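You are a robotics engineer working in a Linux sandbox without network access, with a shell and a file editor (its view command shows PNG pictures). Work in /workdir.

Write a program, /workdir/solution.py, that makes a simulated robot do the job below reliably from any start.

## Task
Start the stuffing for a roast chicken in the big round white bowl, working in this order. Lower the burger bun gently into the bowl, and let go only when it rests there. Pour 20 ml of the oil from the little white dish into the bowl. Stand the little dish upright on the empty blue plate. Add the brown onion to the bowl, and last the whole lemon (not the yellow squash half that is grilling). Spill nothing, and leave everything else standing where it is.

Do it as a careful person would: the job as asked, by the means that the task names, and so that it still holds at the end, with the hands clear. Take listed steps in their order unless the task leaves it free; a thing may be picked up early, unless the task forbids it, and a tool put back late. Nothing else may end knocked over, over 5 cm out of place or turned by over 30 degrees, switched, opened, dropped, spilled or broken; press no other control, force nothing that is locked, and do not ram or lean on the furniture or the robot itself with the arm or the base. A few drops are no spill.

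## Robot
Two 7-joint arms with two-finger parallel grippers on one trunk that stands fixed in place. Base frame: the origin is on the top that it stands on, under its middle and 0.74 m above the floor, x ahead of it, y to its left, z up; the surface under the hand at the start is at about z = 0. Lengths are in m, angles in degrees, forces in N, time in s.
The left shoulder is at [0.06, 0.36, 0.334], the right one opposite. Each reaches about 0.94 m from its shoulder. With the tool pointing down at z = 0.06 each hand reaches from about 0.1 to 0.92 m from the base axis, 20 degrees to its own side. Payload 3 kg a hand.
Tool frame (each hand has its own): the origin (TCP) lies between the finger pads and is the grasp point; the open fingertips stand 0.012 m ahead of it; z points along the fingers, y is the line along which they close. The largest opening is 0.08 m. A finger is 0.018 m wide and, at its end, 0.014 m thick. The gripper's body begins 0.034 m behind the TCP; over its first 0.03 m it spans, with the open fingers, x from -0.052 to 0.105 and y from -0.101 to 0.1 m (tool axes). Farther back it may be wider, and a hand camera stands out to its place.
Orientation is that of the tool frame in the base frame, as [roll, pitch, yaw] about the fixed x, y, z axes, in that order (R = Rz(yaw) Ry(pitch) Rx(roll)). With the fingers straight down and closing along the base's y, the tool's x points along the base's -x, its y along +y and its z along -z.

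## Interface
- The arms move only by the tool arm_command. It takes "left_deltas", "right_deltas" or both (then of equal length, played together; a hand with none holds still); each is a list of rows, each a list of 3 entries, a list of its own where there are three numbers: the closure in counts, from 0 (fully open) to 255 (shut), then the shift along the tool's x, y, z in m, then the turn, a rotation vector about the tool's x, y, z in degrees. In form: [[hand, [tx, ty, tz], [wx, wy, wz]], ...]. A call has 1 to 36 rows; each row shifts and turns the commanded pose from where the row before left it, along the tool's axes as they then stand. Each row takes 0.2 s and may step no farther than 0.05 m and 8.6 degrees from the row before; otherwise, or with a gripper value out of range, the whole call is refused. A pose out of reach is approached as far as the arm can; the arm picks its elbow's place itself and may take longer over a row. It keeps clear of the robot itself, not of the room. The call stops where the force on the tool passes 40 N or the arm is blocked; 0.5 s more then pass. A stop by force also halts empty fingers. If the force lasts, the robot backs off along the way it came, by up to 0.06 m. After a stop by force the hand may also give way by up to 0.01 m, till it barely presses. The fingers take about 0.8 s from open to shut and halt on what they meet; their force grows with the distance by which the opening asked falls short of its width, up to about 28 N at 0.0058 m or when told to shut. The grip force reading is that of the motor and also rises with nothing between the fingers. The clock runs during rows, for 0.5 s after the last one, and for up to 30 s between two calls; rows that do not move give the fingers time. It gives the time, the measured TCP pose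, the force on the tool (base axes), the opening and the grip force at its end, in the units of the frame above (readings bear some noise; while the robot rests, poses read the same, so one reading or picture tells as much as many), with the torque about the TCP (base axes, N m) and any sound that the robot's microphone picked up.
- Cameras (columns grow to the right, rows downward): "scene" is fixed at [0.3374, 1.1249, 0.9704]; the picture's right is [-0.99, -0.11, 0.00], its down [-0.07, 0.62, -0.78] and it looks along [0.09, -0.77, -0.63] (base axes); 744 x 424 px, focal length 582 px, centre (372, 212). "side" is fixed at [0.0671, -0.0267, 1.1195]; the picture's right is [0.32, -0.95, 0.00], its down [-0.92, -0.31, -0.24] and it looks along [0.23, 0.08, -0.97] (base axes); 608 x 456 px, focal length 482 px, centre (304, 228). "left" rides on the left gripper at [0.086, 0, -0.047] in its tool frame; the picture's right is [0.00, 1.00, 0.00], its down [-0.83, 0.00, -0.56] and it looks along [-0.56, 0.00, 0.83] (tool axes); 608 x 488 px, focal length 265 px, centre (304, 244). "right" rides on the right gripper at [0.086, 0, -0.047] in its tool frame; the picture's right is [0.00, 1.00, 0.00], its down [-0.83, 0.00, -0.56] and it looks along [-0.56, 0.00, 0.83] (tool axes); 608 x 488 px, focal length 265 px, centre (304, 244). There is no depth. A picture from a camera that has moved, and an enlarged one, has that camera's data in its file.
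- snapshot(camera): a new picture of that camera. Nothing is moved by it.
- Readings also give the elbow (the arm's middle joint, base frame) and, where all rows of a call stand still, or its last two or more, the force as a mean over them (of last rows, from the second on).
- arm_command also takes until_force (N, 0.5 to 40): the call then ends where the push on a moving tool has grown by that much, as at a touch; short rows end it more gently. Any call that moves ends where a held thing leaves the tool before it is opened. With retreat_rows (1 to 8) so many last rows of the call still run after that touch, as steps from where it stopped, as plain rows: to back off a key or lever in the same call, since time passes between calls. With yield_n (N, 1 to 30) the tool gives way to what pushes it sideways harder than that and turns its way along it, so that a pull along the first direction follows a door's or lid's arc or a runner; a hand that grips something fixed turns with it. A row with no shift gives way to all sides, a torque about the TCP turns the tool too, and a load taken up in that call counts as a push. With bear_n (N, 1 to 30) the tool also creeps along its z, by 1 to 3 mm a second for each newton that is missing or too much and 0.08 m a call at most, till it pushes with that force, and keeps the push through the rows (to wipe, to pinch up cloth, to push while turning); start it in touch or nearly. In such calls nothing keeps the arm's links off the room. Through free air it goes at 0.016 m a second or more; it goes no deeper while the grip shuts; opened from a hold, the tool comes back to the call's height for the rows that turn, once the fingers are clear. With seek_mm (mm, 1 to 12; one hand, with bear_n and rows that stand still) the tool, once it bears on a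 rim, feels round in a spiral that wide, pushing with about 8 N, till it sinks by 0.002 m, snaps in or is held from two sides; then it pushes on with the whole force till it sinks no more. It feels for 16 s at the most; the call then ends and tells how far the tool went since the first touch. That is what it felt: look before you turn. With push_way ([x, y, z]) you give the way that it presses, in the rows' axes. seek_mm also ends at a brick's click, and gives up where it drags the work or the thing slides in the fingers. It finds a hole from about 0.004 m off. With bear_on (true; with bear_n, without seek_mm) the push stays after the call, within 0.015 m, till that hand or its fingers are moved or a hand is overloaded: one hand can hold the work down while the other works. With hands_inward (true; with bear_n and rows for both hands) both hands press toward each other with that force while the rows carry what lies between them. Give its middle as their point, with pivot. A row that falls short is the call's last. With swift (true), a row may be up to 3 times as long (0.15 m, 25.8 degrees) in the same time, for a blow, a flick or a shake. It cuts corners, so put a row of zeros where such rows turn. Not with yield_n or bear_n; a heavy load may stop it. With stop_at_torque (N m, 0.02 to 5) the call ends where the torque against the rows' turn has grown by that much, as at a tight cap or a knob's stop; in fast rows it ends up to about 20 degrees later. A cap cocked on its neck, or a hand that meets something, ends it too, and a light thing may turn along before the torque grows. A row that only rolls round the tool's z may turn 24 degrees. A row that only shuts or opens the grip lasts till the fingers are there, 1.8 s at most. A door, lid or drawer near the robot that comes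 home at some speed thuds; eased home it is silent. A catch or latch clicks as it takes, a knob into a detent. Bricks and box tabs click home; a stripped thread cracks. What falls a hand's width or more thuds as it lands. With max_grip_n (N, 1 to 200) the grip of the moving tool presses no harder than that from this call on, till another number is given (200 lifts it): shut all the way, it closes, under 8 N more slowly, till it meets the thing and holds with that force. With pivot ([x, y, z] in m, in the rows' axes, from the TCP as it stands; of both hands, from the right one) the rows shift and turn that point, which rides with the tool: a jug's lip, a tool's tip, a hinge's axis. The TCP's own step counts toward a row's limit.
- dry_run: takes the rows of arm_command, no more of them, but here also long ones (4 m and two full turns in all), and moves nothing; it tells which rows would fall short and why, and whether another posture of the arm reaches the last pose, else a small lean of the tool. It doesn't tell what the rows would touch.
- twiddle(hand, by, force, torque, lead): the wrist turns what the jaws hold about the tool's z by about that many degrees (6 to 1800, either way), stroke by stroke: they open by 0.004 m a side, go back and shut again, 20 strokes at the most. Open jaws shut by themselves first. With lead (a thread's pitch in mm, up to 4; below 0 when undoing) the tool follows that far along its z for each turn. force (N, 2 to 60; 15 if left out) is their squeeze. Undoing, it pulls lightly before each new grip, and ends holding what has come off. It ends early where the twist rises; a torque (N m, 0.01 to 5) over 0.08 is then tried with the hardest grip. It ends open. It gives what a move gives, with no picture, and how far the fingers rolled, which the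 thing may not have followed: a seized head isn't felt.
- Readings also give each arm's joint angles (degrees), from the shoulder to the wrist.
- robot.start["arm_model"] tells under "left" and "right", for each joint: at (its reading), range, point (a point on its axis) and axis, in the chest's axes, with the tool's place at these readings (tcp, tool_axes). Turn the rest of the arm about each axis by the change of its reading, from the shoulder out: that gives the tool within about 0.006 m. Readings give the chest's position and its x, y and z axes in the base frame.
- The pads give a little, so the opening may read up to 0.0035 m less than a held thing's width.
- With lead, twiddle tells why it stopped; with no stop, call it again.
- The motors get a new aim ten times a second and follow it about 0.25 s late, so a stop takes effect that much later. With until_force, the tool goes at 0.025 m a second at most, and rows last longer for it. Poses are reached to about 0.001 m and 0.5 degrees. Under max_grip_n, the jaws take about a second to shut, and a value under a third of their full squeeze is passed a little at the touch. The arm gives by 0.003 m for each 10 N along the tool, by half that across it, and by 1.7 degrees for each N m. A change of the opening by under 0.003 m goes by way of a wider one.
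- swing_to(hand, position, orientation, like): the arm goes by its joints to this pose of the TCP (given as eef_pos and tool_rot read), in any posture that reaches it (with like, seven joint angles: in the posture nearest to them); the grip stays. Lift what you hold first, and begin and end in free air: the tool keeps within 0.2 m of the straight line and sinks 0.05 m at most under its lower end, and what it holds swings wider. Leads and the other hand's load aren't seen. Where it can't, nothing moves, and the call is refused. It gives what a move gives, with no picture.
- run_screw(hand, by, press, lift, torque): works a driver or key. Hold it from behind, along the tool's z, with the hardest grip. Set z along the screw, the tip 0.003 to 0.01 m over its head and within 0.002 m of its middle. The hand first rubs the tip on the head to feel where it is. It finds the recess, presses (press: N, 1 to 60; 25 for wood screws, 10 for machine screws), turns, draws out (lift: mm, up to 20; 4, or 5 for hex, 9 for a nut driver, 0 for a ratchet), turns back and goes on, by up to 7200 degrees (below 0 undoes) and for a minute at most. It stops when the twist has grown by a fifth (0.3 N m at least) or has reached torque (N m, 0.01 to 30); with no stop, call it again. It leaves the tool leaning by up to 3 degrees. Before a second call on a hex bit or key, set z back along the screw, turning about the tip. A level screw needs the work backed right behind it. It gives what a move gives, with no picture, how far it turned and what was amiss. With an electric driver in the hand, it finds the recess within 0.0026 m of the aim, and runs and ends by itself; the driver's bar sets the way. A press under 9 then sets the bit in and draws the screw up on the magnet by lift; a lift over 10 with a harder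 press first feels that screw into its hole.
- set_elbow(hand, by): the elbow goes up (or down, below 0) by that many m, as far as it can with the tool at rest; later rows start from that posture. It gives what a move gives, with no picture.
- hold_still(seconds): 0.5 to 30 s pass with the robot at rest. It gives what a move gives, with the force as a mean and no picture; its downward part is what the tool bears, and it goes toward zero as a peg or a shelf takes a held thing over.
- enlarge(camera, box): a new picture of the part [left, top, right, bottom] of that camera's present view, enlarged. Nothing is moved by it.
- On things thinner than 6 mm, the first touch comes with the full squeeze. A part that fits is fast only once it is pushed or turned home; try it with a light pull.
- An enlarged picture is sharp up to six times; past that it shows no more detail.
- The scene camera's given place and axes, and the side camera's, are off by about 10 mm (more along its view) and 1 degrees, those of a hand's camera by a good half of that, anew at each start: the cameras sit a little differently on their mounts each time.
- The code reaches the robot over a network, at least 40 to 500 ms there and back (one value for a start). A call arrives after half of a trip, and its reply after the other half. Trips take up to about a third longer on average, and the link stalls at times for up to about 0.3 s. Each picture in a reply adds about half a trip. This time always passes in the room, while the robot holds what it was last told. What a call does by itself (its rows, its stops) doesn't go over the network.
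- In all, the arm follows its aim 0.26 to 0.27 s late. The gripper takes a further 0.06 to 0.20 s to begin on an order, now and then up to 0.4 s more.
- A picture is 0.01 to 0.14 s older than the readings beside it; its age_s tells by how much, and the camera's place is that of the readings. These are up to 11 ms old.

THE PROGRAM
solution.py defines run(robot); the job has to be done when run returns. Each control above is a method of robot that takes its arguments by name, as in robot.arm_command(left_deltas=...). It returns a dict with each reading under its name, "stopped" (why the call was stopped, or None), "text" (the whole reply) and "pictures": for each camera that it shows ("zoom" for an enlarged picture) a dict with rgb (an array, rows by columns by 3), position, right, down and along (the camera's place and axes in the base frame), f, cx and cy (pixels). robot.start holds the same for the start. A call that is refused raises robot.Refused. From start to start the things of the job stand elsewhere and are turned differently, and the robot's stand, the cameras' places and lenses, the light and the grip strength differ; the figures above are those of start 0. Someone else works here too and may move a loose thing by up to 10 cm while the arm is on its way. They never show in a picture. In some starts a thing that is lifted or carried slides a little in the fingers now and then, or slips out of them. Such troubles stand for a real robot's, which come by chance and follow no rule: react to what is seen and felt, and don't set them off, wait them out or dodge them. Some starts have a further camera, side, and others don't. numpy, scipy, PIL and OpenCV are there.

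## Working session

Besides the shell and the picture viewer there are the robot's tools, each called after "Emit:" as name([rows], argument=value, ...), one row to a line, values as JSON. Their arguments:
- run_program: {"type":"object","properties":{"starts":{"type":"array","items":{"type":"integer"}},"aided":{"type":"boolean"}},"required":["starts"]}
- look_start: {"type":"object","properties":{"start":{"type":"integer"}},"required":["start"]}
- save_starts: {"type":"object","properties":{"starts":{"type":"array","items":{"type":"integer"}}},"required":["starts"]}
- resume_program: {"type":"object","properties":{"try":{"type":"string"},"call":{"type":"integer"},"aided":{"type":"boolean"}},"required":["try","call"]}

Start 0 reads:
t: 0.0
left_eef_pos: [0.6506, 0.2472, 0.3469]
left_tool_rot: [180.0, 0.0, -180.0]
left_wrist_force: [-0.4, -0.5, 0.2]
left_wrist_torque: [-0.03, -0.01, 0.0]
left_finger_gap: 0.08
left_gripper_force: 0.0
left_joint angles: [6.5, 8.6, 4.6, 105.4, -0.7, 66.1, 11.3]
left_elbow: [0.1887, 0.3383, 0.6335]
right_eef_pos: [0.5826, -0.2617, 0.3602]
right_tool_rot: [180.0, 0.0, 180.0]
right_wrist_force: [0.4, -0.5, -0.9]
right_wrist_torque: [-0.03, 0.0, 0.03]
right_finger_gap: 0.0801
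right_gripper_force: 0.1
right_joint angles: [6.2, -3.9, 4.4, 118.9, 0.3, 65.0, 10.4]
right_elbow: [0.1175, -0.3447, 0.6545]
chest position: [0.0001, 0.0001, 0.3341]
chest axes: [[1.0, 0.0, 0.0], [0.0, 1.0, 0.0], [0.0, 0.0, 1.0]]
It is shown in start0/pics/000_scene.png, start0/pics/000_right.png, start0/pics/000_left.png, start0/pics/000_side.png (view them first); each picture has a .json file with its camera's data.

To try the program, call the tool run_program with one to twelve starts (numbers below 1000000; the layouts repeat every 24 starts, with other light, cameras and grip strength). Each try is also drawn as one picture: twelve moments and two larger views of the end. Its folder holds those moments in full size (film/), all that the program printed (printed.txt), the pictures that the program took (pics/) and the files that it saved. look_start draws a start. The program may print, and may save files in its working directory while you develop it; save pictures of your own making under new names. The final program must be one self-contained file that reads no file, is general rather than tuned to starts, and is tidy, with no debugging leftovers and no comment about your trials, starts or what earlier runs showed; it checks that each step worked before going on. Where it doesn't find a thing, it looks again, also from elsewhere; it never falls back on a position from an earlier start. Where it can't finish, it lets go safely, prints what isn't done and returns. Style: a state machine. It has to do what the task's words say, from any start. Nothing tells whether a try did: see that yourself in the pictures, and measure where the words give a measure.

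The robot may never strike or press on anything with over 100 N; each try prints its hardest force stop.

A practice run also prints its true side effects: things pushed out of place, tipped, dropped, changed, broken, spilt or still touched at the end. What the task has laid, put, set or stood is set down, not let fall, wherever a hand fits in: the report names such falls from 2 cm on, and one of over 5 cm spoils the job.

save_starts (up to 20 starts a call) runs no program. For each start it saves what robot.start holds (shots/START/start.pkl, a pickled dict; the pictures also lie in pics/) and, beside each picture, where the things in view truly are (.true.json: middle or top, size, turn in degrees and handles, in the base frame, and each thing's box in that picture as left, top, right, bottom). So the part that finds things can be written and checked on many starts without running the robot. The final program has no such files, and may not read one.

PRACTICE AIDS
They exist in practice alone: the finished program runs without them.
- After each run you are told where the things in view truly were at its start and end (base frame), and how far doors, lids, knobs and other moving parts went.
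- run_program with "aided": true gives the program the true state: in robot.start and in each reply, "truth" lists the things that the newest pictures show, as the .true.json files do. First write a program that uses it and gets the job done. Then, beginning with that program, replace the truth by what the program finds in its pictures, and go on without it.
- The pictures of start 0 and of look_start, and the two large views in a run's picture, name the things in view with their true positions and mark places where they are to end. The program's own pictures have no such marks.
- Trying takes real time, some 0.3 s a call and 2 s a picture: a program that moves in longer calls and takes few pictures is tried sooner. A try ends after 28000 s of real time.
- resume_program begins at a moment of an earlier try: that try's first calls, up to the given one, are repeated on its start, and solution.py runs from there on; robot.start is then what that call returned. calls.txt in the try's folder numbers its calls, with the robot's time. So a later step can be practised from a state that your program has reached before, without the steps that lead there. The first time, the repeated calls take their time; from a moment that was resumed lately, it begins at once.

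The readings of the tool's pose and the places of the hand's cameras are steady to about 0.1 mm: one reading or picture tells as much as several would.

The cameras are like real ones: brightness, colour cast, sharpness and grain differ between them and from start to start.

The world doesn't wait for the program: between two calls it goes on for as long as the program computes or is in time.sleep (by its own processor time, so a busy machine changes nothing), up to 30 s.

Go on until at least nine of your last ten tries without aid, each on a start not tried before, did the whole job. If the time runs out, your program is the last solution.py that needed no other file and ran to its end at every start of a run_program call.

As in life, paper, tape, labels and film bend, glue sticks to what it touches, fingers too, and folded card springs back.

```bash
cd /workdir; ls -laR . | head -50; for f in start0/pics/*.json; do echo $f; cat $f; echo; done; nproc; free -g; python3 -c "import numpy, scipy, cv2, PIL; print(numpy.__version__, scipy.__version__, cv2.__version__, PIL.__version__)"; python3 --version; pip list 2>/dev/null
```

```text
.:
total 16
drwxr-xr-x  4 agent agent 4096 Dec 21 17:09 .
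drwxr-xr-x 22 root  root  4096 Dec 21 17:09 ..
drwxr-xr-x  2 agent agent 4096 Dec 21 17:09 pics
drwxr-xr-x  3 agent agent 4096 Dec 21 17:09 start0

./pics:
total 8
drwxr-xr-x 2 agent agent 4096 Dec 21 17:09 .
drwxr-xr-x 4 agent agent 4096 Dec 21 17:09 ..

./start0:
total 12
drwxr-xr-x 3 agent agent 4096 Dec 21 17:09 .
drwxr-xr-x 4 agent agent 4096 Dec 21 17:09 ..
drwxr-xr-x 2 agent agent 4096 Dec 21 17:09 pics

./start0/pics:
total 1652
drwxr-xr-x 2 agent agent   4096 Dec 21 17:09 .
drwxr-xr-x 3 agent agent   4096 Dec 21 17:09 ..
-rw-r--r-- 1 agent agent    195 Jan  1  1970 000_left.json
-rw-r--r-- 1 agent agent 406953 Jan  1  1970 000_left.png
-rw-r--r-- 1 agent agent    197 Jan  1  1970 000_right.json
-rw-r--r-- 1 agent agent 371441 Jan  1  1970 000_right.png
-rw-r--r-- 1 agent agent    199 Jan  1  1970 000_scene.json
-rw-r--r-- 1 agent agent 491779 Jan  1  1970 000_scene.png
-rw-r--r-- 1 agent agent    198 Jan  1  1970 000_side.json
-rw-r--r-- 1 agent agent 387012 Jan  1  1970 000_side.png
start0/pics/000_left.json
{"position": [0.5645, 0.2476, 0.3935], "right": [0.0008, 1.0, -0.0019], "down": [0.8259, 0.0004, 0.5638], "along": [0.5638, -0.002, -0.8259], "f": 265.3, "cx": 304.0, "cy": 244.0, "age_s": 0.052}
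start0/pics/000_right.json
{"position": [0.4969, -0.2616, 0.4078], "right": [0.0011, 1.0, -0.0019], "down": [0.8259, 0.0001, 0.5638], "along": [0.5638, -0.0022, -0.8259], "f": 265.3, "cx": 304.0, "cy": 244.0, "age_s": 0.022}
start0/pics/000_scene.json
{"position": [0.3374, 1.1249, 0.9704], "right": [-0.9936, -0.1127, 0.0], "down": [-0.0705, 0.6219, -0.7799], "along": [0.0879, -0.7749, -0.6259], "f": 582.5, "cx": 372.0, "cy": 212.0, "age_s": 0.058}
start0/pics/000_side.json
{"position": [0.0671, -0.0267, 1.1195], "right": [0.3232, -0.9463, 0.0], "down": [-0.9176, -0.3135, -0.2443], "along": [0.2311, 0.079, -0.9697], "f": 482.2, "cx": 304.0, "cy": 228.0, "age_s": 0.071}
2
               total        used        free      shared  buff/cache   available
Mem:               3           0           3           0           0           3
Swap:              0           0           0
2.3.5 1.16.1 4.12.0 12.3.0
Python 3.13.15
```

View /workdir/start0/pics/000_scene.png

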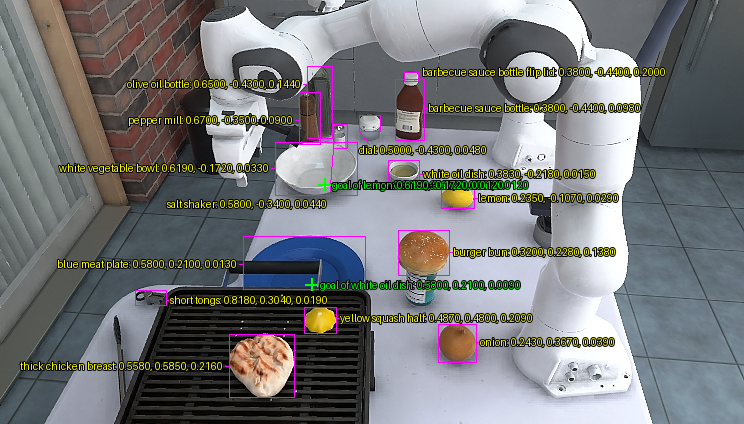

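View /workdir/start0/pics/000_side.png

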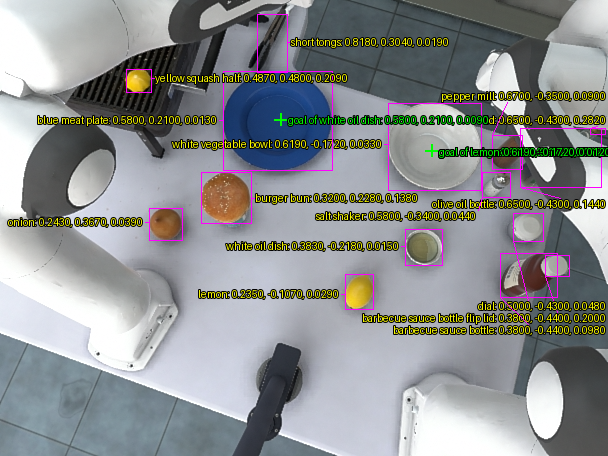

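View /workdir/start0/pics/000_left.png

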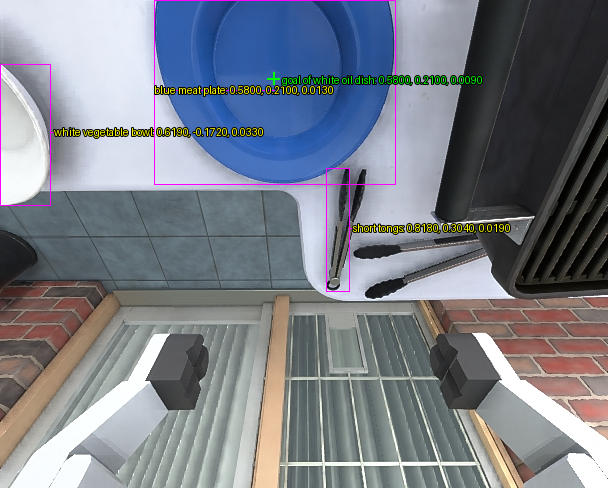

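View /workdir/start0/pics/000_right.png

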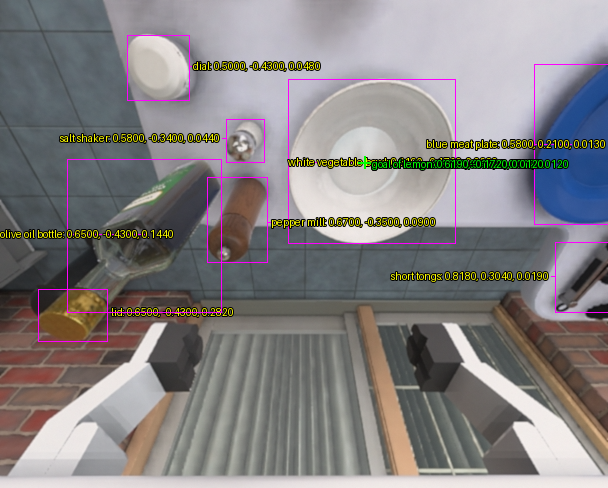

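Emit:
save_starts(starts=[0,1,2,3,4,5,6,7,8,9,10,11,12,13,14,15,16,17,18,19])

```text
shots/0: start.pkl, pics/000_scene.true.json, pics/000_right.true.json, pics/000_left.true.json, pics/000_side.true.json
shots/1: start.pkl, pics/000_scene.true.json, pics/000_right.true.json, pics/000_left.true.json, pics/000_side.true.json
shots/2: start.pkl, pics/000_scene.true.json, pics/000_right.true.json, pics/000_left.true.json, pics/000_side.true.json
shots/3: start.pkl, pics/000_scene.true.json, pics/000_right.true.json, pics/000_left.true.json, pics/000_side.true.json
shots/4: start.pkl, pics/000_scene.true.json, pics/000_right.true.json, pics/000_left.true.json, pics/000_side.true.json
shots/5: start.pkl, pics/000_scene.true.json, pics/000_right.true.json, pics/000_left.true.json, pics/000_side.true.json
shots/6: start.pkl, pics/000_scene.true.json, pics/000_right.true.json, pics/000_left.true.json, pics/000_side.true.json
shots/7: start.pkl, pics/000_scene.true.json, pics/000_right.true.json, pics/000_left.true.json, pics/000_side.true.json
shots/8: start.pkl, pics/000_scene.true.json, pics/000_right.true.json, pics/000_left.true.json, pics/000_side.true.json
shots/9: start.pkl, pics/000_scene.true.json, pics/000_right.true.json, pics/000_left.true.json, pics/000_side.true.json
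shots/10: start.pkl, pics/000_scene.true.json, pics/000_right.true.json, pics/000_left.true.json, pics/000_side.true.json
shots/11: start.pkl, pics/000_scene.true.json, pics/000_right.true.json, pics/000_left.true.json, pics/000_side.true.json
shots/12: start.pkl, pics/000_scene.true.json, pics/000_right.true.json, pics/000_left.true.json, pics/000_side.true.json
shots/13: start.pkl, pics/000_scene.true.json, pics/000_right.true.json, pics/000_left.true.json, pics/000_side.true.json
shots/14: start.pkl, pics/000_scene.true.json, pics/000_right.true.json, pics/000_left.true.json, pics/000_side.true.json
shots/15: start.pkl, pics/000_scene.true.json, pics/000_right.true.json, pics/000_left.true.json, pics/000_side.true.json
shots/16: start.pkl, pics/000_scene.true.json, pics/000_right.true.json, pics/000_left.true.json, pics/000_side.true.json
shots/17: start.pkl, pics/000_scene.true.json, pics/000_right.true.json, pics/000_left.true.json, pics/000_side.true.json
shots/18: start.pkl, pics/000_scene.true.json, pics/000_right.true.json, pics/000_left.true.json, pics/000_side.true.json
shots/19: start.pkl, pics/000_scene.true.json, pics/000_right.true.json, pics/000_left.true.json, pics/000_side.true.json
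```

Emit:
save_starts(starts=[20,21,22,23])

```text
shots/20: start.pkl, pics/000_scene.true.json, pics/000_right.true.json, pics/000_left.true.json, pics/000_side.true.json
shots/21: start.pkl, pics/000_scene.true.json, pics/000_right.true.json, pics/000_left.true.json, pics/000_side.true.json
shots/22: start.pkl, pics/000_scene.true.json, pics/000_right.true.json, pics/000_left.true.json, pics/000_side.true.json
shots/23: start.pkl, pics/000_scene.true.json, pics/000_right.true.json, pics/000_left.true.json, pics/000_side.true.json
```

```bash
cd /workdir; ls shots/0 shots/0/pics; cat shots/0/pics/000_scene.true.json; echo; python3 -c "
import pickle
s=pickle.load(open('shots/0/start.pkl','rb'))
for k,v in s.items():
    if k=='pictures':
        for c,p in v.items(): print(c,{a:(b if a!='rgb' else b.shape) for a,b in p.items()})
    else: print(k,':',v)
"
```

```text
shots/0:
pics
start.pkl

shots/0/pics:
000_left.json
000_left.png
000_left.true.json
000_right.json
000_right.png
000_right.true.json
000_scene.json
000_scene.png
000_scene.true.json
000_side.json
000_side.png
000_side.true.json
{"time_s": 0.0, "things": [{"name": "burger bun", "centre": [0.32, 0.228, 0.138], "corners": [[0.371, 0.243, 0.146], [0.299, 0.276, 0.143], [0.269, 0.213, 0.144], [0.324, 0.176, 0.143]], "top_z": 0.168, "box": [398, 230, 449, 275]}, {"name": "white vegetable bowl", "centre": [0.619, -0.172, 0.033], "size": [0.22, 0.214, 0.066], "yaw": 170.0, "tilt": 0, "foot_top_z": [0.0, 0.066], "box": [275, 142, 357, 195]}, {"name": "white oil dish", "centre": [0.383, -0.218, 0.015], "size": [0.085, 0.083, 0.03], "yaw": -55.0, "tilt": 0, "foot_top_z": [0.0, 0.03], "box": [388, 160, 419, 183]}, {"name": "blue meat plate", "centre": [0.58, 0.21, 0.013], "size": [0.27, 0.266, 0.025], "yaw": -90.0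, "tilt": 0, "foot_top_z": [0.0, 0.025], "box": [243, 236, 365, 289]}, {"name": "onion", "centre": [0.243, 0.367, 0.039], "size": [0.073, 0.073, 0.077], "yaw": 179.0, "tilt": 0, "foot_top_z": [0.0, 0.077], "box": [438, 324, 476, 362]}, {"name": "lemon", "centre": [0.235, -0.107, 0.029], "corners": [[0.28, -0.113, 0.026], [0.235, -0.078, 0.031], [0.195, -0.1, 0.031], [0.236, -0.136, 0.032]], "top_z": 0.057, "box": [441, 186, 474, 208]}, {"name": "lid", "centre": [0.65, -0.43, 0.282], "size": [0.033, 0.033, 0.02], "yaw": -70.0, "tilt": 0, "foot_top_z": [0.272, 0.292]}, {"name": "olive oil bottle", "centre": [0.65, -0.43, 0.144], "size": [0.062, 0.062, 0.288], "yaw": -70.0, "tilt": 0, "foot_top_z": [0.0, 0.288], "box": [307, 66, 332, 138]}, {"name": "pepper mill", "centre": [0.67, -0.35, 0.09], "size": [0.056, 0.056, 0.18], "yaw": -90.0, "tilt": 0, "foot_top_z": [0.0, 0.18], "box": [299, 92, 320, 144]}, {"name": "barbecue sauce bottle flip lid", "centre": [0.38, -0.44, 0.2], "handles": [[0.376, -0.462, 0.197]], "moves": "turns", "axis": [-0.98, 0.17, 0.0], "pivot": [0.383, -0.42, 0.197], "now": -0.0, "shut_open": [0.0, 150.0], "box": [404, 72, 418, 81]}, {"name": "yellow squash half", "centre": [0.487, 0.48, 0.209], "size": [0.053, 0.053, 0.02], "yaw": -90.0, "tilt": 0, "foot_top_z": [0.199, 0.219], "box": [304, 307, 336, 333]}, {"name": "salt shaker", "centre": [0.58, -0.34, 0.044], "size": [0.042, 0.042, 0.088], "yaw": -90.0, "tilt": 0, "foot_top_z": [0.0, 0.088], "box": [333, 124, 347, 148]}, {"name": "dial", "centre": [0.5, -0.43, 0.048], "moves": "turns", "axis": [0.0, 0.0, -1.0], "pivot": [0.5, -0.43, 0.039], "now": 0.0, "shut_open": [0.0, 355.0], "box": [359, 115, 380, 131]}, {"name": "thick chicken breast", "centre": [0.558, 0.585, 0.216], "corners": [[0.608, 0.579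, 0.22], [0.54, 0.638, 0.212], [0.511, 0.579, 0.218], [0.553, 0.534, 0.219]], "top_z": 0.244, "box": [229, 334, 294, 397]}, {"name": "short tongs", "centre": [0.818, 0.304, 0.019], "size": [0.245, 0.034, 0.037], "yaw": 175.0, "tilt": 0, "foot_top_z": [0.0, 0.037], "handles": [[0.83, 0.304, 0.016]], "box": [135, 290, 166, 305]}, {"name": "barbecue sauce bottle", "centre": [0.38, -0.44, 0.098], "size": [0.082, 0.052, 0.195], "yaw": -10.0, "tilt": 0, "foot_top_z": [0.0, 0.195], "box": [395, 79, 424, 140]}]}
stopped : None
text : t: 0.0
left_eef_pos: [0.6506, 0.2472, 0.3469]
left_tool_rot: [180.0, 0.0, -180.0]
left_wrist_force: [-0.4, -0.5, 0.2]
left_wrist_torque: [-0.03, -0.01, 0.0]
left_finger_gap: 0.08
left_gripper_force: 0.0
left_joint angles: [6.5, 8.6, 4.6, 105.4, -0.7, 66.1, 11.3]
left_elbow: [0.1887, 0.3383, 0.6335]
right_eef_pos: [0.5826, -0.2617, 0.3602]
right_tool_rot: [180.0, 0.0, 180.0]
right_wrist_force: [0.4, -0.5, -0.9]
right_wrist_torque: [-0.03, 0.0, 0.03]
right_finger_gap: 0.0801
right_gripper_force: 0.1
right_joint angles: [6.2, -3.9, 4.4, 118.9, 0.3, 65.0, 10.4]
right_elbow: [0.1175, -0.3447, 0.6545]
chest position: [0.0001, 0.0001, 0.3341]
chest axes: [[1.0, 0.0, 0.0], [0.0, 1.0, 0.0], [0.0, 0.0, 1.0]]
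t : 0.0
left_eef_pos : [0.6506, 0.2472, 0.3469]
left_tool_rot : [180.0, 0.0, -180.0]
left_wrist_force : [-0.4, -0.5, 0.2]
left_wrist_torque : [-0.03, -0.01, 0.0]
left_finger_gap : 0.08
left_gripper_force : 0.0
left_joint angles : [6.5, 8.6, 4.6, 105.4, -0.7, 66.1, 11.3]
left_elbow : [0.1887, 0.3383, 0.6335]
right_eef_pos : [0.5826, -0.2617, 0.3602]
right_tool_rot : [180.0, 0.0, 180.0]
right_wrist_force : [0.4, -0.5, -0.9]
right_wrist_torque : [-0.03, 0.0, 0.03]
right_finger_gap : 0.0801
right_gripper_force : 0.1
right_joint angles : [6.2, -3.9, 4.4, 118.9, 0.3, 65.0, 10.4]
right_elbow : [0.1175, -0.3447, 0.6545]
chest position : [0.0001, 0.0001, 0.3341]
chest axes : [[1.0, 0.0, 0.0], [0.0, 1.0, 0.0], [0.0, 0.0, 1.0]]
scene {'position': array([0.3374, 1.1249, 0.9704]), 'right': array([-0.9936, -0.1127,  0.    ]), 'down': array([-0.0705,  0.6219, -0.7799]), 'along': array([ 0.0879, -0.7749, -0.6259]), 'f': 582.5, 'cx': 372.0, 'cy': 212.0, 'age_s': 0.058, 'rgb': (424, 744, 3)}
right {'position': array([ 0.4969, -0.2616,  0.4078]), 'right': array([ 0.0011,  1.    , -0.0019]), 'down': array([8.259e-01, 1.000e-04, 5.638e-01]), 'along': array([ 0.5638, -0.0022, -0.8259]), 'f': 265.3, 'cx': 304.0, 'cy': 244.0, 'age_s': 0.022, 'rgb': (488, 608, 3)}
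left {'position': array([0.5645, 0.2476, 0.3935]), 'right': array([ 8.0e-04,  1.0e+00, -1.9e-03]), 'down': array([8.259e-01, 4.000e-04, 5.638e-01]), 'along': array([ 0.5638, -0.002 , -0.8259]), 'f': 265.3, 'cx': 304.0, 'cy': 244.0, 'age_s': 0.052, 'rgb': (488, 608, 3)}
side {'position': array([ 0.0671, -0.0267,  1.1195]), 'right': array([ 0.3232, -0.9463,  0.    ]), 'down': array([-0.9176, -0.3135, -0.2443]), 'along': array([ 0.2311,  0.079 , -0.9697]), 'f': 482.2, 'cx': 304.0, 'cy': 228.0, 'age_s': 0.071, 'rgb': (456, 608, 3)}
arm_model : {'left': {'at': [6.52, 8.6, 4.57, 105.35, -0.74, 66.07, 11.34], 'range': [[-164.0, 164.0], [-99.0, 99.0], [-164.0, 164.0], [6.0, 174.0], [-164.0, 164.0], [-33.0, 179.0], [-209.0, 119.0]], 'point': [[0.06, 0.36, 0.0], [0.06, 0.36, 0.0], [0.107, 0.3546, 0.3125], [0.187, 0.3389, 0.3002], [0.5642, 0.2643, 0.2198], [0.5642, 0.2643, 0.2198], [0.6505, 0.247, 0.1128]], 'axis': [[0.0, 0.0, -1.0], [0.1135, 0.9935, 0.0], [-0.1486, 0.017, -0.9888], [0.1914, 0.9814, -0.0119], [-0.8962, 0.1797, 0.4056], [0.1966, 0.9805, 0.0], [0.0, 0.0, 1.0]], 'slides': [False, False, False, False, False, False, False], 'tcp': [0.6505, 0.247, 0.0128], 'tool_axes': [[-1.0, -0.0001, 0.0], [-0.0001, 1.0, 0.0], [0.0, 0.0, -1.0]]}, 'right': {'at': [6.19, -3.91, 4.39, 118.91, 0.33, 64.98, 10.42], 'range': [[-164.0, 164.0], [-99.0, 99.0], [-164.0, 164.0], [6.0, 174.0], [-164.0, 164.0], [-33.0, 179.0], [-209.0, 119.0]], 'point': [[0.06, -0.36, 0.0], [0.06, -0.36, 0.0], [0.0386, -0.3623, 0.3153], [0.1195, -0.3472, 0.3209], [0.496, -0.2775, 0.2333], [0.496, -0.2775, 0.2333], [0.5825, -0.2616, 0.1263]], 'axis': [[0.0, 0.0, 1.0], [-0.1077, 0.9942, 0.0], [-0.0677, -0.0073, 0.9977], [-0.1833, 0.983, -0.0052], [0.8912, 0.1639, -0.4229], [-0.1809, 0.9835, 0.0], [0.0, 0.0, -1.0]], 'slides':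 [False, False, False, False, False, False, False], 'tcp': [0.5825, -0.2616, 0.0263], 'tool_axes': [[-1.0, 0.0, 0.0], [0.0, 1.0, 0.0], [0.0, 0.0, -1.0]]}}
```

```bash
cd /workdir; mkdir -p dev; cat > dev/common.py <<'EOF'
import pickle, json, glob, os, numpy as np
def load(n):
    s=pickle.load(open(f'/workdir/shots/{n}/start.pkl','rb'))
    T={}
    for f in glob.glob(f'/workdir/shots/{n}/pics/*.true.json'):
        for t in json.load(open(f))['things']:
            T.setdefault(t['name'],t)
    return s,T
EOF
cd dev; python3 -c "
from common import *
import collections
al=collections.defaultdict(list)
for n in range(24):
    s,T=load(n)
    print(n,list(s['pictures']), s['left_eef_pos'], s['right_eef_pos'], s['chest position'], s['pictures']['scene']['position'], s['pictures']['scene']['f'], s['pictures'].get('side',{}).get('position'))
    for k,t in T.items(): al[k].append((n,t['centre'],t.get('size'),t.get('yaw'),t.get('top_z'),t.get('tilt')))
for k in al:
    print(k)
    for a in al[k]: print('  ',a)
" | head -230
```

```text
0 ['scene', 'right', 'left', 'side'] [0.6506, 0.2472, 0.3469] [0.5826, -0.2617, 0.3602] [0.0001, 0.0001, 0.3341] [0.3374 1.1249 0.9704] 582.5 [ 0.0671 -0.0267  1.1195]
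1 ['scene', 'right', 'left', 'side'] [0.4543, 0.3123, 0.3002] [0.5822, -0.1952, 0.3229] [0.0002, 0.0002, 0.3338] [0.9649 0.258  0.9442] 449.6 [0.3048 0.211  1.4996]
2 ['scene', 'right', 'left', 'side'] [0.5263, 0.1868, 0.3568] [0.522, -0.2105, 0.3377] [0.0, 0.0001, 0.3341] [ 0.1446 -0.7805  0.6531] 478.9 [0.0801 0.0833 1.0897]
3 ['scene', 'right', 'left', 'side'] [0.6396, 0.2667, 0.365] [0.6445, -0.1532, 0.3802] [0.0, 0.0002, 0.3339] [0.4861 0.8125 0.7971] 523.5 [ 0.2218 -0.0682  1.1162]
4 ['scene', 'right', 'left', 'side'] [0.5623, 0.197, 0.3649] [0.4669, -0.3038, 0.3076] [-0.0001, -0.0001, 0.3341] [0.039  0.9695 0.876 ] 582.5 [ 0.2361 -0.0292  1.1136]
5 ['scene', 'right', 'left', 'side'] [0.645, 0.2052, 0.3838] [0.5345, -0.3221, 0.3171] [0.0001, -0.0001, 0.334] [ 0.2622 -0.7729  0.7463] 442.9 [0.2079 0.1505 1.0947]
6 ['scene', 'right', 'left', 'side'] [0.6086, 0.1253, 0.322] [0.5641, -0.3651, 0.3516] [0.0001, -0.0, 0.334] [ 0.9849 -0.428   0.804 ] 378.9 [ 0.2094 -0.1332  1.1171]
7 ['scene', 'right', 'left', 'side'] [0.591, 0.2414, 0.3864] [0.6214, -0.2439, 0.3901] [0.0001, 0.0, 0.3338] [ 0.9515 -0.2708  0.9074] 380.5 [0.0798 0.0534 1.0673]
8 ['scene', 'right', 'left', 'side'] [0.5001, 0.1827, 0.3137] [0.4732, -0.2988, 0.3164] [-0.0001, -0.0001, 0.334] [ 1.0512 -0.4433  0.778 ] 413.3 [ 0.4604 -0.0856  1.5249]
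9 ['scene', 'right', 'left', 'side'] [0.5853, 0.325, 0.3697] [0.5951, -0.1569, 0.3309] [-0.0, -0.0001, 0.334] [0.0907 0.8302 0.696 ] 554.2 [0.6251 0.035  1.1395]
10 ['scene', 'right', 'left', 'side'] [0.5503, 0.2759, 0.3285] [0.5964, -0.1312, 0.3786] [-0.0001, -0.0001, 0.334] [1.1283 0.069  0.7815] 464.0 [0.1336 0.0933 1.114 ]
11 ['scene', 'right', 'left', 'side'] [0.6524, 0.2222, 0.3602] [0.5513, -0.3535, 0.3504] [-0.0001, 0.0, 0.334] [ 1.0614 -0.4507  0.7661] 391.8 [0.0451 0.0266 1.0986]
12 ['scene', 'right', 'left', 'side'] [0.5703, 0.1867, 0.3845] [0.5673, -0.3495, 0.3653] [0.0, -0.0001, 0.334] [0.17   0.6874 0.609 ] 466.0 [0.3325 0.0254 1.0625]
13 ['scene', 'right', 'left', 'side'] [0.5778, 0.1003, 0.4019] [0.4488, -0.2621, 0.3307] [0.0, 0.0, 0.334] [1.0012 0.4198 0.755 ] 572.7 [ 0.2089 -0.0225  1.149 ]
14 ['scene', 'right', 'left', 'side'] [0.5705, 0.1534, 0.3989] [0.5653, -0.3516, 0.3778] [0.0002, -0.0001, 0.3339] [1.1151 0.1921 0.8751] 562.1 [ 0.3311 -0.1295  1.1454]
15 ['scene', 'right', 'left', 'side'] [0.5343, 0.269, 0.2949] [0.5974, -0.2013, 0.3136] [0.0, 0.0001, 0.334] [ 1.0279 -0.4411  0.897 ] 431.3 [ 0.051  -0.0183  1.1602]
16 ['scene', 'right', 'left', 'side'] [0.597, 0.2379, 0.37] [0.558, -0.1817, 0.3108] [-0.0, 0.0002, 0.334] [0.1991 0.6947 0.7257] 516.4 [ 0.0945 -0.066   1.0147]
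17 ['scene', 'right', 'left', 'side'] [0.553, 0.086, 0.3084] [0.4306, -0.4348, 0.326] [0.0002, 0.0001, 0.334] [ 0.8819 -0.6448  0.8711] 397.9 [ 0.2137 -0.0695  1.504 ]
18 ['scene', 'right', 'left', 'side'] [0.5415, 0.2087, 0.3608] [0.5158, -0.2681, 0.3534] [-0.0001, -0.0002, 0.334] [0.2921 0.7609 0.7491] 409.3 [ 0.3522 -0.0628  1.151 ]
19 ['scene', 'right', 'left', 'side'] [0.5425, 0.0935, 0.3814] [0.4511, -0.3642, 0.3969] [0.0001, -0.0, 0.3339] [ 0.1628 -0.8946  0.6925] 582.5 [ 0.2705 -0.061   1.1848]
20 ['scene', 'right', 'left', 'side'] [0.4807, 0.0664, 0.3836] [0.5094, -0.2911, 0.388] [-0.0001, -0.0001, 0.3343] [ 1.1063 -0.0853  0.7539] 493.1 [0.0081 0.0649 1.0509]
21 ['scene', 'right', 'left', 'side'] [0.5972, 0.2957, 0.3929] [0.6376, -0.2043, 0.3072] [-0.0001, -0.0001, 0.3341] [0.1646 0.664  0.7718] 399.7 [0.2209 0.0171 1.0666]
22 ['scene', 'right', 'left', 'side'] [0.5549, 0.0738, 0.3433] [0.4624, -0.4874, 0.296] [-0.0, -0.0, 0.334] [1.017  0.1932 0.7443] 464.5 [ 0.4225 -0.3485  1.4649]
23 ['scene', 'right', 'left', 'side'] [0.5285, 0.2485, 0.3933] [0.6631, -0.1613, 0.3982] [-0.0, -0.0002, 0.334] [0.1673 0.6601 0.7637] 440.6 [-0.0261 -0.031   1.3458]
burger bun
   (0, [0.32, 0.228, 0.138], None, None, 0.168, None)
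   (1, [0.37, 0.178, 0.138], None, None, 0.168, None)
   (2, [0.32, 0.128, 0.138], None, None, 0.168, None)
   (3, [0.32, 0.178, 0.138], None, None, 0.168, None)
   (4, [0.37, 0.128, 0.138], None, None, 0.168, None)
   (5, [0.37, 0.128, 0.138], None, None, 0.168, None)
   (6, [0.32, 0.078, 0.138], None, None, 0.168, None)
   (7, [0.32, 0.178, 0.138], None, None, 0.168, None)
   (8, [0.32, 0.128, 0.138], None, None, 0.168, None)
   (9, [0.37, 0.228, 0.138], None, None, 0.168, None)
   (10, [0.37, 0.228, 0.138], None, None, 0.168, None)
   (11, [0.37, 0.128, 0.138], None, None, 0.168, None)
   (12, [0.32, 0.128, 0.138], None, None, 0.168, None)
   (13, [0.32, 0.128, 0.138], None, None, 0.168, None)
   (14, [0.37, 0.128, 0.138], None, None, 0.168, None)
   (15, [0.37, 0.228, 0.138], None, None, 0.168, None)
   (16, [0.32, 0.178, 0.138], None, None, 0.168, None)
   (17, [0.37, 0.028, 0.138], None, None, 0.168, None)
   (18, [0.37, 0.128, 0.138], None, None, 0.168, None)
   (19, [0.37, 0.028, 0.138], None, None, 0.168, None)
   (20, [0.32, 0.078, 0.138], None, None, 0.168, None)
   (21, [0.32, 0.178, 0.138], None, None, 0.168, None)
   (22, [0.37, 0.028, 0.138], None, None, 0.168, None)
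   (23, [0.37, 0.228, 0.138], None, None, 0.168, None)
white vegetable bowl
   (0, [0.619, -0.172, 0.033], [0.22, 0.214, 0.066], 170.0, None, 0)
   (1, [0.572, -0.127, 0.033], [0.22, 0.214, 0.066], -1.0, None, 0)
   (2, [0.626, -0.164, 0.033], [0.22, 0.214, 0.066], 178.0, None, 0)
   (3, [0.532, -0.129, 0.033], [0.22, 0.214, 0.066], 9.0, None, 0)
   (4, [0.651, -0.263, 0.033], [0.22, 0.214, 0.066], 103.0, None, 0)
   (5, [0.645, -0.255, 0.033], [0.22, 0.214, 0.066], 93.0, None, 0)
   (6, [0.615, -0.233, 0.033], [0.22, 0.214, 0.066], -101.0, None, 0)
   (7, [0.634, -0.153, 0.033], [0.22, 0.214, 0.066], 171.0, None, 0)
   (8, [0.622, -0.178, 0.033], [0.22, 0.214, 0.066], -20.0, None, 0)
   (9, [0.667, -0.127, 0.033], [0.22, 0.214, 0.066], 77.0, None, 0)
   (10, [0.549, -0.077, 0.033], [0.22, 0.214, 0.066], -13.0, None, 0)
   (11, [0.64, -0.264, 0.033], [0.22, 0.214, 0.066], -7.0, None, 0)
   (12, [0.564, -0.176, 0.033], [0.22, 0.214, 0.066], -170.0, None, 0)
   (13, [0.635, -0.192, 0.033], [0.22, 0.214, 0.066], 18.0, None, 0)
   (14, [0.654, -0.231, 0.033], [0.22, 0.214, 0.066], -106.0, None, 0)
   (15, [0.651, -0.12, 0.033], [0.22, 0.214, 0.066], 163.0, None, 0)
   (16, [0.583, -0.121, 0.033], [0.22, 0.214, 0.066], -174.0, None, 0)
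   (17, [0.606, -0.328, 0.033], [0.22, 0.214, 0.066], -82.0, None, 0)
   (18, [0.54, -0.161, 0.033], [0.22, 0.214, 0.066], -93.0, None, 0)
   (19, [0.665, -0.313, 0.033], [0.22, 0.214, 0.066], 159.0, None, 0)
   (20, [0.518, -0.262, 0.033], [0.22, 0.214, 0.066], -154.0, None, 0)
   (21, [0.58, -0.1, 0.033], [0.22, 0.214, 0.066], -90.0, None, 0)
   (22, [0.598, -0.267, 0.033], [0.22, 0.214, 0.066], 100.0, None, 0)
   (23, [0.694, -0.092, 0.033], [0.22, 0.214, 0.066], -179.0, None, 0)
white oil dish
   (0, [0.383, -0.218, 0.015], [0.085, 0.083, 0.03], -55.0, None, 0)
   (1, [0.254, -0.199, 0.015], [0.085, 0.083, 0.03], -41.0, None, 0)
   (2, [0.222, -0.315, 0.015], [0.085, 0.083, 0.03], -29.0, None, 0)
   (3, [0.274, -0.183, 0.015], [0.085, 0.083, 0.03], 156.0, None, 0)
   (4, [0.459, -0.219, 0.015], [0.085, 0.083, 0.03], 176.0, None, 0)
   (5, [0.327, -0.384, 0.015], [0.085, 0.083, 0.03], -37.0, None, 0)
   (6, [0.413, -0.255, 0.015], [0.085, 0.083, 0.03], 41.0, None, 0)
   (7, [0.435, -0.361, 0.015], [0.085, 0.083, 0.03], -7.0, None, 0)
   (8, [0.28, -0.414, 0.015], [0.085, 0.083, 0.03], 81.0, None, 0)
   (9, [0.453, -0.092, 0.015], [0.085, 0.083, 0.03], 133.0, None, 0)
   (10, [0.247, -0.287, 0.015], [0.085, 0.083, 0.03], 79.0, None, 0)
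   (11, [0.44, -0.239, 0.015], [0.085, 0.083, 0.03], -112.0, None, 0)
   (12, [0.328, -0.335, 0.015], [0.085, 0.083, 0.03], -82.0, None, 0)
   (13, [0.207, -0.305, 0.015], [0.085, 0.083, 0.03], 88.0, None, 0)
   (14, [0.456, -0.256, 0.015], [0.085, 0.083, 0.03], 168.0, None, 0)
   (15, [0.285, -0.424, 0.015], [0.085, 0.083, 0.03], 62.0, None, 0)
   (16, [0.366, -0.08, 0.015], [0.085, 0.083, 0.03], 149.0, None, 0)
   (17, [0.34, -0.501, 0.015], [0.085, 0.083, 0.03], 114.0, None, 0)
   (18, [0.345, -0.405, 0.015], [0.085, 0.083, 0.03], -153.0, None, 0)
   (19, [0.436, -0.305, 0.015], [0.085, 0.083, 0.03], -44.0, None, 0)
   (20, [0.261, -0.28, 0.015], [0.085, 0.083, 0.03], 117.0, None, 0)
   (21, [0.437, -0.281, 0.015], [0.085, 0.083, 0.03], -149.0, None, 0)
   (22, [0.237, -0.571, 0.015], [0.085, 0.083, 0.03], -114.0, None, 0)
   (23, [0.387, -0.255, 0.015], [0.085, 0.083, 0.03], -159.0, None, 0)
blue meat plate
   (0, [0.58, 0.21, 0.013], [0.27, 0.266, 0.025], -90.0, None, 0)
   (1, [0.63, 0.16, 0.013], [0.27, 0.266, 0.025], -90.0, None, 0)
   (2, [0.58, 0.11, 0.013], [0.27, 0.266, 0.025], -90.0, None, 0)
   (3, [0.58, 0.16, 0.013], [0.27, 0.266, 0.025], -90.0, None, 0)
   (4, [0.63, 0.11, 0.013], [0.27, 0.266, 0.025], -90.0, None, 0)
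   (5, [0.63, 0.11, 0.013], [0.27, 0.266, 0.025], -90.0, None, 0)
   (6, [0.58, 0.06, 0.013], [0.27, 0.266, 0.025], -90.0, None, 0)
   (7, [0.58, 0.16, 0.013], [0.27, 0.266, 0.025], -90.0, None, 0)
   (8, [0.58, 0.11, 0.013], [0.27, 0.266, 0.025], -90.0, None, 0)
   (9, [0.63, 0.21, 0.013], [0.27, 0.266, 0.025], -90.0, None, 0)
   (10, [0.63, 0.21, 0.013], [0.27, 0.266, 0.025], -90.0, None, 0)
   (11, [0.63, 0.11, 0.013], [0.27, 0.266, 0.025], -90.0, None, 0)
   (12, [0.58, 0.11, 0.013], [0.27, 0.266, 0.025], -90.0, None, 0)
   (13, [0.58, 0.11, 0.013], [0.27, 0.266, 0.025], -90.0, None, 0)
   (14, [0.63, 0.11, 0.013], [0.27, 0.266, 0.025], -90.0, None, 0)
   (15, [0.63, 0.21, 0.013], [0.27, 0.266, 0.025], -90.0, None, 0)
   (16, [0.58, 0.16, 0.013], [0.27, 0.266, 0.025], -90.0, None, 0)
   (17, [0.63, 0.01, 0.013], [0.27, 0.266, 0.025], -90.0, None, 0)
   (18, [0.63, 0.11, 0.013], [0.27, 0.266, 0.025], -90.0, None, 0)
   (19, [0.63, 0.01, 0.013], [0.27, 0.266, 0.025], -90.0, None, 0)
   (20, [0.58, 0.06, 0.013], [0.27, 0.266, 0.025], -90.0, None, 0)
   (21, [0.58, 0.16, 0.013], [0.27, 0.266, 0.025], -90.0, None, 0)
   (22, [0.63, 0.01, 0.013], [0.27, 0.266, 0.025], -90.0, None, 0)
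   (23, [0.63, 0.21, 0.013], [0.27, 0.266, 0.025], -90.0, None, 0)
onion
   (0, [0.243, 0.367, 0.039], [0.073, 0.073, 0.077], 179.0, None, 0)
   (1, [0.329, 0.43, 0.039], [0.073, 0.073, 0.077], -18.0, None, 0)
   (2, [0.268, 0.339, 0.039], [0.073, 0.073, 0.077], -70.0, None, 0)
   (3, [0.257, 0.411, 0.039], [0.073, 0.073, 0.077], -143.0, None, 0)
   (4, [0.27, 0.253, 0.039], [0.073, 0.073, 0.077], 36.0, None, 0)
   (5, [0.282, 0.34, 0.039], [0.073, 0.073, 0.077], 11.0, None, 0)
   (6, [0.209, 0.236, 0.039], [0.073, 0.073, 0.077], 87.0, None, 0)
   (7, [0.23, 0.369, 0.039], [0.073, 0.073, 0.077], 123.0, None, 0)
   (8, [0.261, 0.407, 0.039], [0.073, 0.073, 0.077], 17.0, None, 0)
   (9, [0.316, 0.357, 0.039], [0.073, 0.073, 0.077], -98.0, None, 0)
   (10, [0.31, 0.332, 0.039], [0.073, 0.073, 0.077], -94.0, None, 0)
   (11, [0.237, 0.318, 0.039], [0.073, 0.073, 0.077], 47.0, None, 0)
   (12, [0.283, 0.24, 0.039], [0.073, 0.073, 0.077], 53.0, None, 0)
   (13, [0.171, 0.228, 0.039], [0.073, 0.073, 0.077], -25.0, None, 0)
   (14, [0.277, 0.339, 0.039], [0.073, 0.073, 0.077], -60.0, None, 0)
   (15, [0.338, 0.42, 0.039], [0.073, 0.073, 0.077], -7.0, None, 0)
   (16, [0.196, 0.228, 0.039], [0.073, 0.073, 0.077], 159.0, None, 0)
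   (17, [0.227, 0.299, 0.039], [0.073, 0.073, 0.077], -115.0, None, 0)
   (18, [0.25, 0.392, 0.039], [0.073, 0.073, 0.077], 132.0, None, 0)
   (19, [0.231, 0.264, 0.039], [0.073, 0.073, 0.077], 71.0, None, 0)
   (20, [0.246, 0.271, 0.039], [0.073, 0.073, 0.077], 19.0, None, 0)
   (21, [0.214, 0.354, 0.039], [0.073, 0.073, 0.077], 164.0, None, 0)
   (22, [0.242, 0.184, 0.039], [0.073, 0.073, 0.077], -67.0, None, 0)
   (23, [0.23, 0.323, 0.039], [0.073, 0.073, 0.077], -106.0, None, 0)
lemon
   (0, [0.235, -0.107, 0.029], None, None, 0.057, None)
   (1, [0.255, 0.077, 0.029], None, None, 0.057, None)
   (2, [0.401, -0.211, 0.029], None, None, 0.057, None)
   (3, [0.197, -0.06, 0.029], None, None, 0.057, None)
   (4, [0.426, -0.073, 0.029], None, None, 0.057, None)
   (5, [0.356, -0.136, 0.029], None, None, 0.057, None)
   (6, [0.275, -0.124, 0.029], None, None, 0.057, None)
   (7, [0.417, -0.069, 0.029], None, None, 0.057, None)
   (8, [0.337, -0.171, 0.029], None, None, 0.057, None)
   (9, [0.258, 0.105, 0.029], None, None, 0.057, None)
   (10, [0.272, -0.099, 0.029], None, None, 0.057, None)
   (11, [0.301, -0.168, 0.029], None, None, 0.057, None)
   (12, [0.294, -0.201, 0.029], None, None, 0.057, None)
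   (13, [0.384, -0.221, 0.029], None, None, 0.057, None)
   (14, [0.419, -0.068, 0.029], None, None, 0.057, None)
   (15, [0.348, 0.143, 0.029], None, None, 0.057, None)
   (16, [0.394, -0.21, 0.029], None, None, 0.057, None)
   (17, [0.365, -0.278, 0.029], None, None, 0.057, None)
   (18, [0.295, -0.25, 0.029], None, None, 0.057, None)
   (19, [0.284, -0.256, 0.029], None, None, 0.057, None)
   (20, [0.299, -0.125, 0.029], None, None, 0.057, None)
   (21, [0.284, -0.21, 0.029], None, None, 0.057, None)
   (22, [0.354, -0.277, 0.029], None, None, 0.057, None)
   (23, [0.433, -0.011, 0.029], None, None, 0.057, None)
lid
   (0, [0.65, -0.43, 0.282], [0.033, 0.033, 0.02], -70.0, None, 0)
   (1, [0.7, -0.48, 0.282], [0.033, 0.033, 0.02], -70.0, None, 0)
   (2, [0.65, -0.53, 0.282], [0.033, 0.033, 0.02], -70.0, None, 0)
   (4, [0.7, -0.53, 0.282], [0.033, 0.033, 0.02], -70.0, None, 0)
   (5, [0.7, -0.53, 0.282], [0.033, 0.033, 0.02], -70.0, None, 0)
   (6, [0.65, -0.58, 0.282], [0.033, 0.033, 0.02], -70.0, None, 0)
   (7, [0.65, -0.48, 0.282], [0.033, 0.033, 0.02], -70.0, None, 0)
   (8, [0.65, -0.53, 0.282], [0.033, 0.033, 0.02], -70.0, None, 0)
   (9, [0.7, -0.43, 0.282], [0.033, 0.033, 0.02], -70.0, None, 0)
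   (10, [0.7, -0.43, 0.282], [0.033, 0.033, 0.02], -70.0, None, 0)
   (11, [0.7, -0.53, 0.282], [0.033, 0.033, 0.02], -70.0, None, 0)
   (12, [0.65, -0.53, 0.282], [0.033, 0.033, 0.02], -70.0, None, 0)
   (13, [0.65, -0.53, 0.282], [0.033, 0.033, 0.02], -70.0, None, 0)
   (14, [0.7, -0.53, 0.282], [0.033, 0.033, 0.02], -70.0, None, 0)
   (15, [0.7, -0.43, 0.282], [0.033, 0.033, 0.02], -70.0, None, 0)
   (17, [0.7, -0.63, 0.282], [0.033, 0.033, 0.02], -70.0, None, 0)
   (18, [0.7, -0.53, 0.282], [0.033, 0.033, 0.02], -70.0, None, 0)
   (19, [0.7, -0.63, 0.282], [0.033, 0.033, 0.02], -70.0, None, 0)
   (20, [0.65, -0.58, 0.282], [0.033, 0.033, 0.02], -70.0, None, 0)
   (21, [0.65, -0.48, 0.282], [0.033, 0.033, 0.02], -70.0, None, 0)
   (22, [0.7, -0.63, 0.282], [0.033, 0.033, 0.02], -70.0, None, 0)
   (23, [0.7, -0.43, 0.282], [0.033, 0.033, 0.02], -70.0, None, 0)
olive oil bottle
   (0, [0.65, -0.43, 0.144], [0.062, 0.062, 0.288], -70.0, None, 0)
   (1, [0.7, -0.48, 0.144], [0.062, 0.062, 0.288], -70.0, None, 0)
   (2, [0.65, -0.53, 0.144], [0.062, 0.062, 0.288], -70.0, None, 0)
   (3, [0.65, -0.48, 0.144], [0.062, 0.062, 0.288], -70.0, None, 0)
   (4, [0.7, -0.53, 0.144], [0.062, 0.062, 0.288], -70.0, None, 0)
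   (5, [0.7, -0.53, 0.144], [0.062, 0.062, 0.288], -70.0, None, 0)
   (6, [0.65, -0.58, 0.144], [0.062, 0.062, 0.288], -70.0, None, 0)
   (7, [0.65, -0.48, 0.144], [0.062, 0.062, 0.288], -70.0, None, 0)
   (8, [0.65, -0.53, 0.144], [0.062, 0.062, 0.288], -70.0, None, 0)
   (9, [0.7, -0.43, 0.144], [0.062, 0.062, 0.288], -70.0, None, 0)
   (10, [0.7, -0.43, 0.144], [0.062, 0.062, 0.288], -70.0, None, 0)
   (11, [0.7, -0.53, 0.144], [0.062, 0.062, 0.288], -70.0, None, 0)
   (12, [0.65, -0.53, 0.144], [0.062, 0.062, 0.288], -70.0, None, 0)
   (13, [0.65, -0.53, 0.144], [0.062, 0.062, 0.288], -70.0, None, 0)
   (14, [0.7, -0.53, 0.144], [0.062, 0.062, 0.288], -70.0, None, 0)
   (15, [0.7, -0.43, 0.144], [0.062, 0.062, 0.288], -70.0, None, 0)
   (16, [0.65, -0.48, 0.144], [0.062, 0.062, 0.288], -70.0, None, 0)
   (17, [0.7, -0.63, 0.144], [0.062, 0.062, 0.288], -70.0, None, 0)
   (18, [0.7, -0.53, 0.144], [0.062, 0.062, 0.288], -70.0, None, 0)
   (20, [0.65, -0.58, 0.144], [0.062, 0.062, 0.288], -70.0, None, 0)
   (21, [0.65, -0.48, 0.144], [0.062, 0.062, 0.288], -70.0, None, 0)
   (22, [0.7, -0.63, 0.144], [0.062, 0.062, 0.288], -70.0, None, 0)
   (23, [0.7, -0.43, 0.144], [0.062, 0.062, 0.288], -70.0, None, 0)
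pepper mill
   (0, [0.67, -0.35, 0.09], [0.056, 0.056, 0.18], -90.0, None, 0)
   (1, [0.72, -0.4, 0.09], [0.056, 0.056, 0.18], -90.0, None, 0)
   (2, [0.67, -0.45, 0.09], [0.056, 0.056, 0.18], -90.0, None, 0)
   (3, [0.67, -0.4, 0.09], [0.056, 0.056, 0.18], -90.0, None, 0)
   (4, [0.72, -0.45, 0.09], [0.056, 0.056, 0.18], -90.0, None, 0)
   (5, [0.72, -0.45, 0.09], [0.056, 0.056, 0.18], -90.0, None, 0)
   (6, [0.67, -0.5, 0.09], [0.056, 0.056, 0.18], -90.0, None, 0)
   (7, [0.67, -0.4, 0.09], [0.056, 0.056, 0.18], -90.0, None, 0)Exception ignored on flushing sys.stdout:
BrokenPipeError: [Errno 32] Broken pipe
```

```bash
cd /workdir/dev; python3 -c "
from common import *
from PIL import Image, ImageDraw
for cam in ['scene','side']:
  for part in range(2):
    ims=[]
    for n in range(part*12,part*12+12):
        s,T=load(n)
        if cam in s['pictures']:
            im=Image.fromarray(s['pictures'][cam]['rgb']); ImageDraw.Draw(im).text((5,5),str(n),fill=(255,0,0)); ims.append(im)
    w,h=ims[0].size
    W=Image.new('RGB',(w*3,h*4))
    for i,im in enumerate(ims): W.paste(im,((i%3)*w,(i//3)*h))
    W.save(f'sheet_{cam}{part}.png')
"
```

```text
(no output)
```

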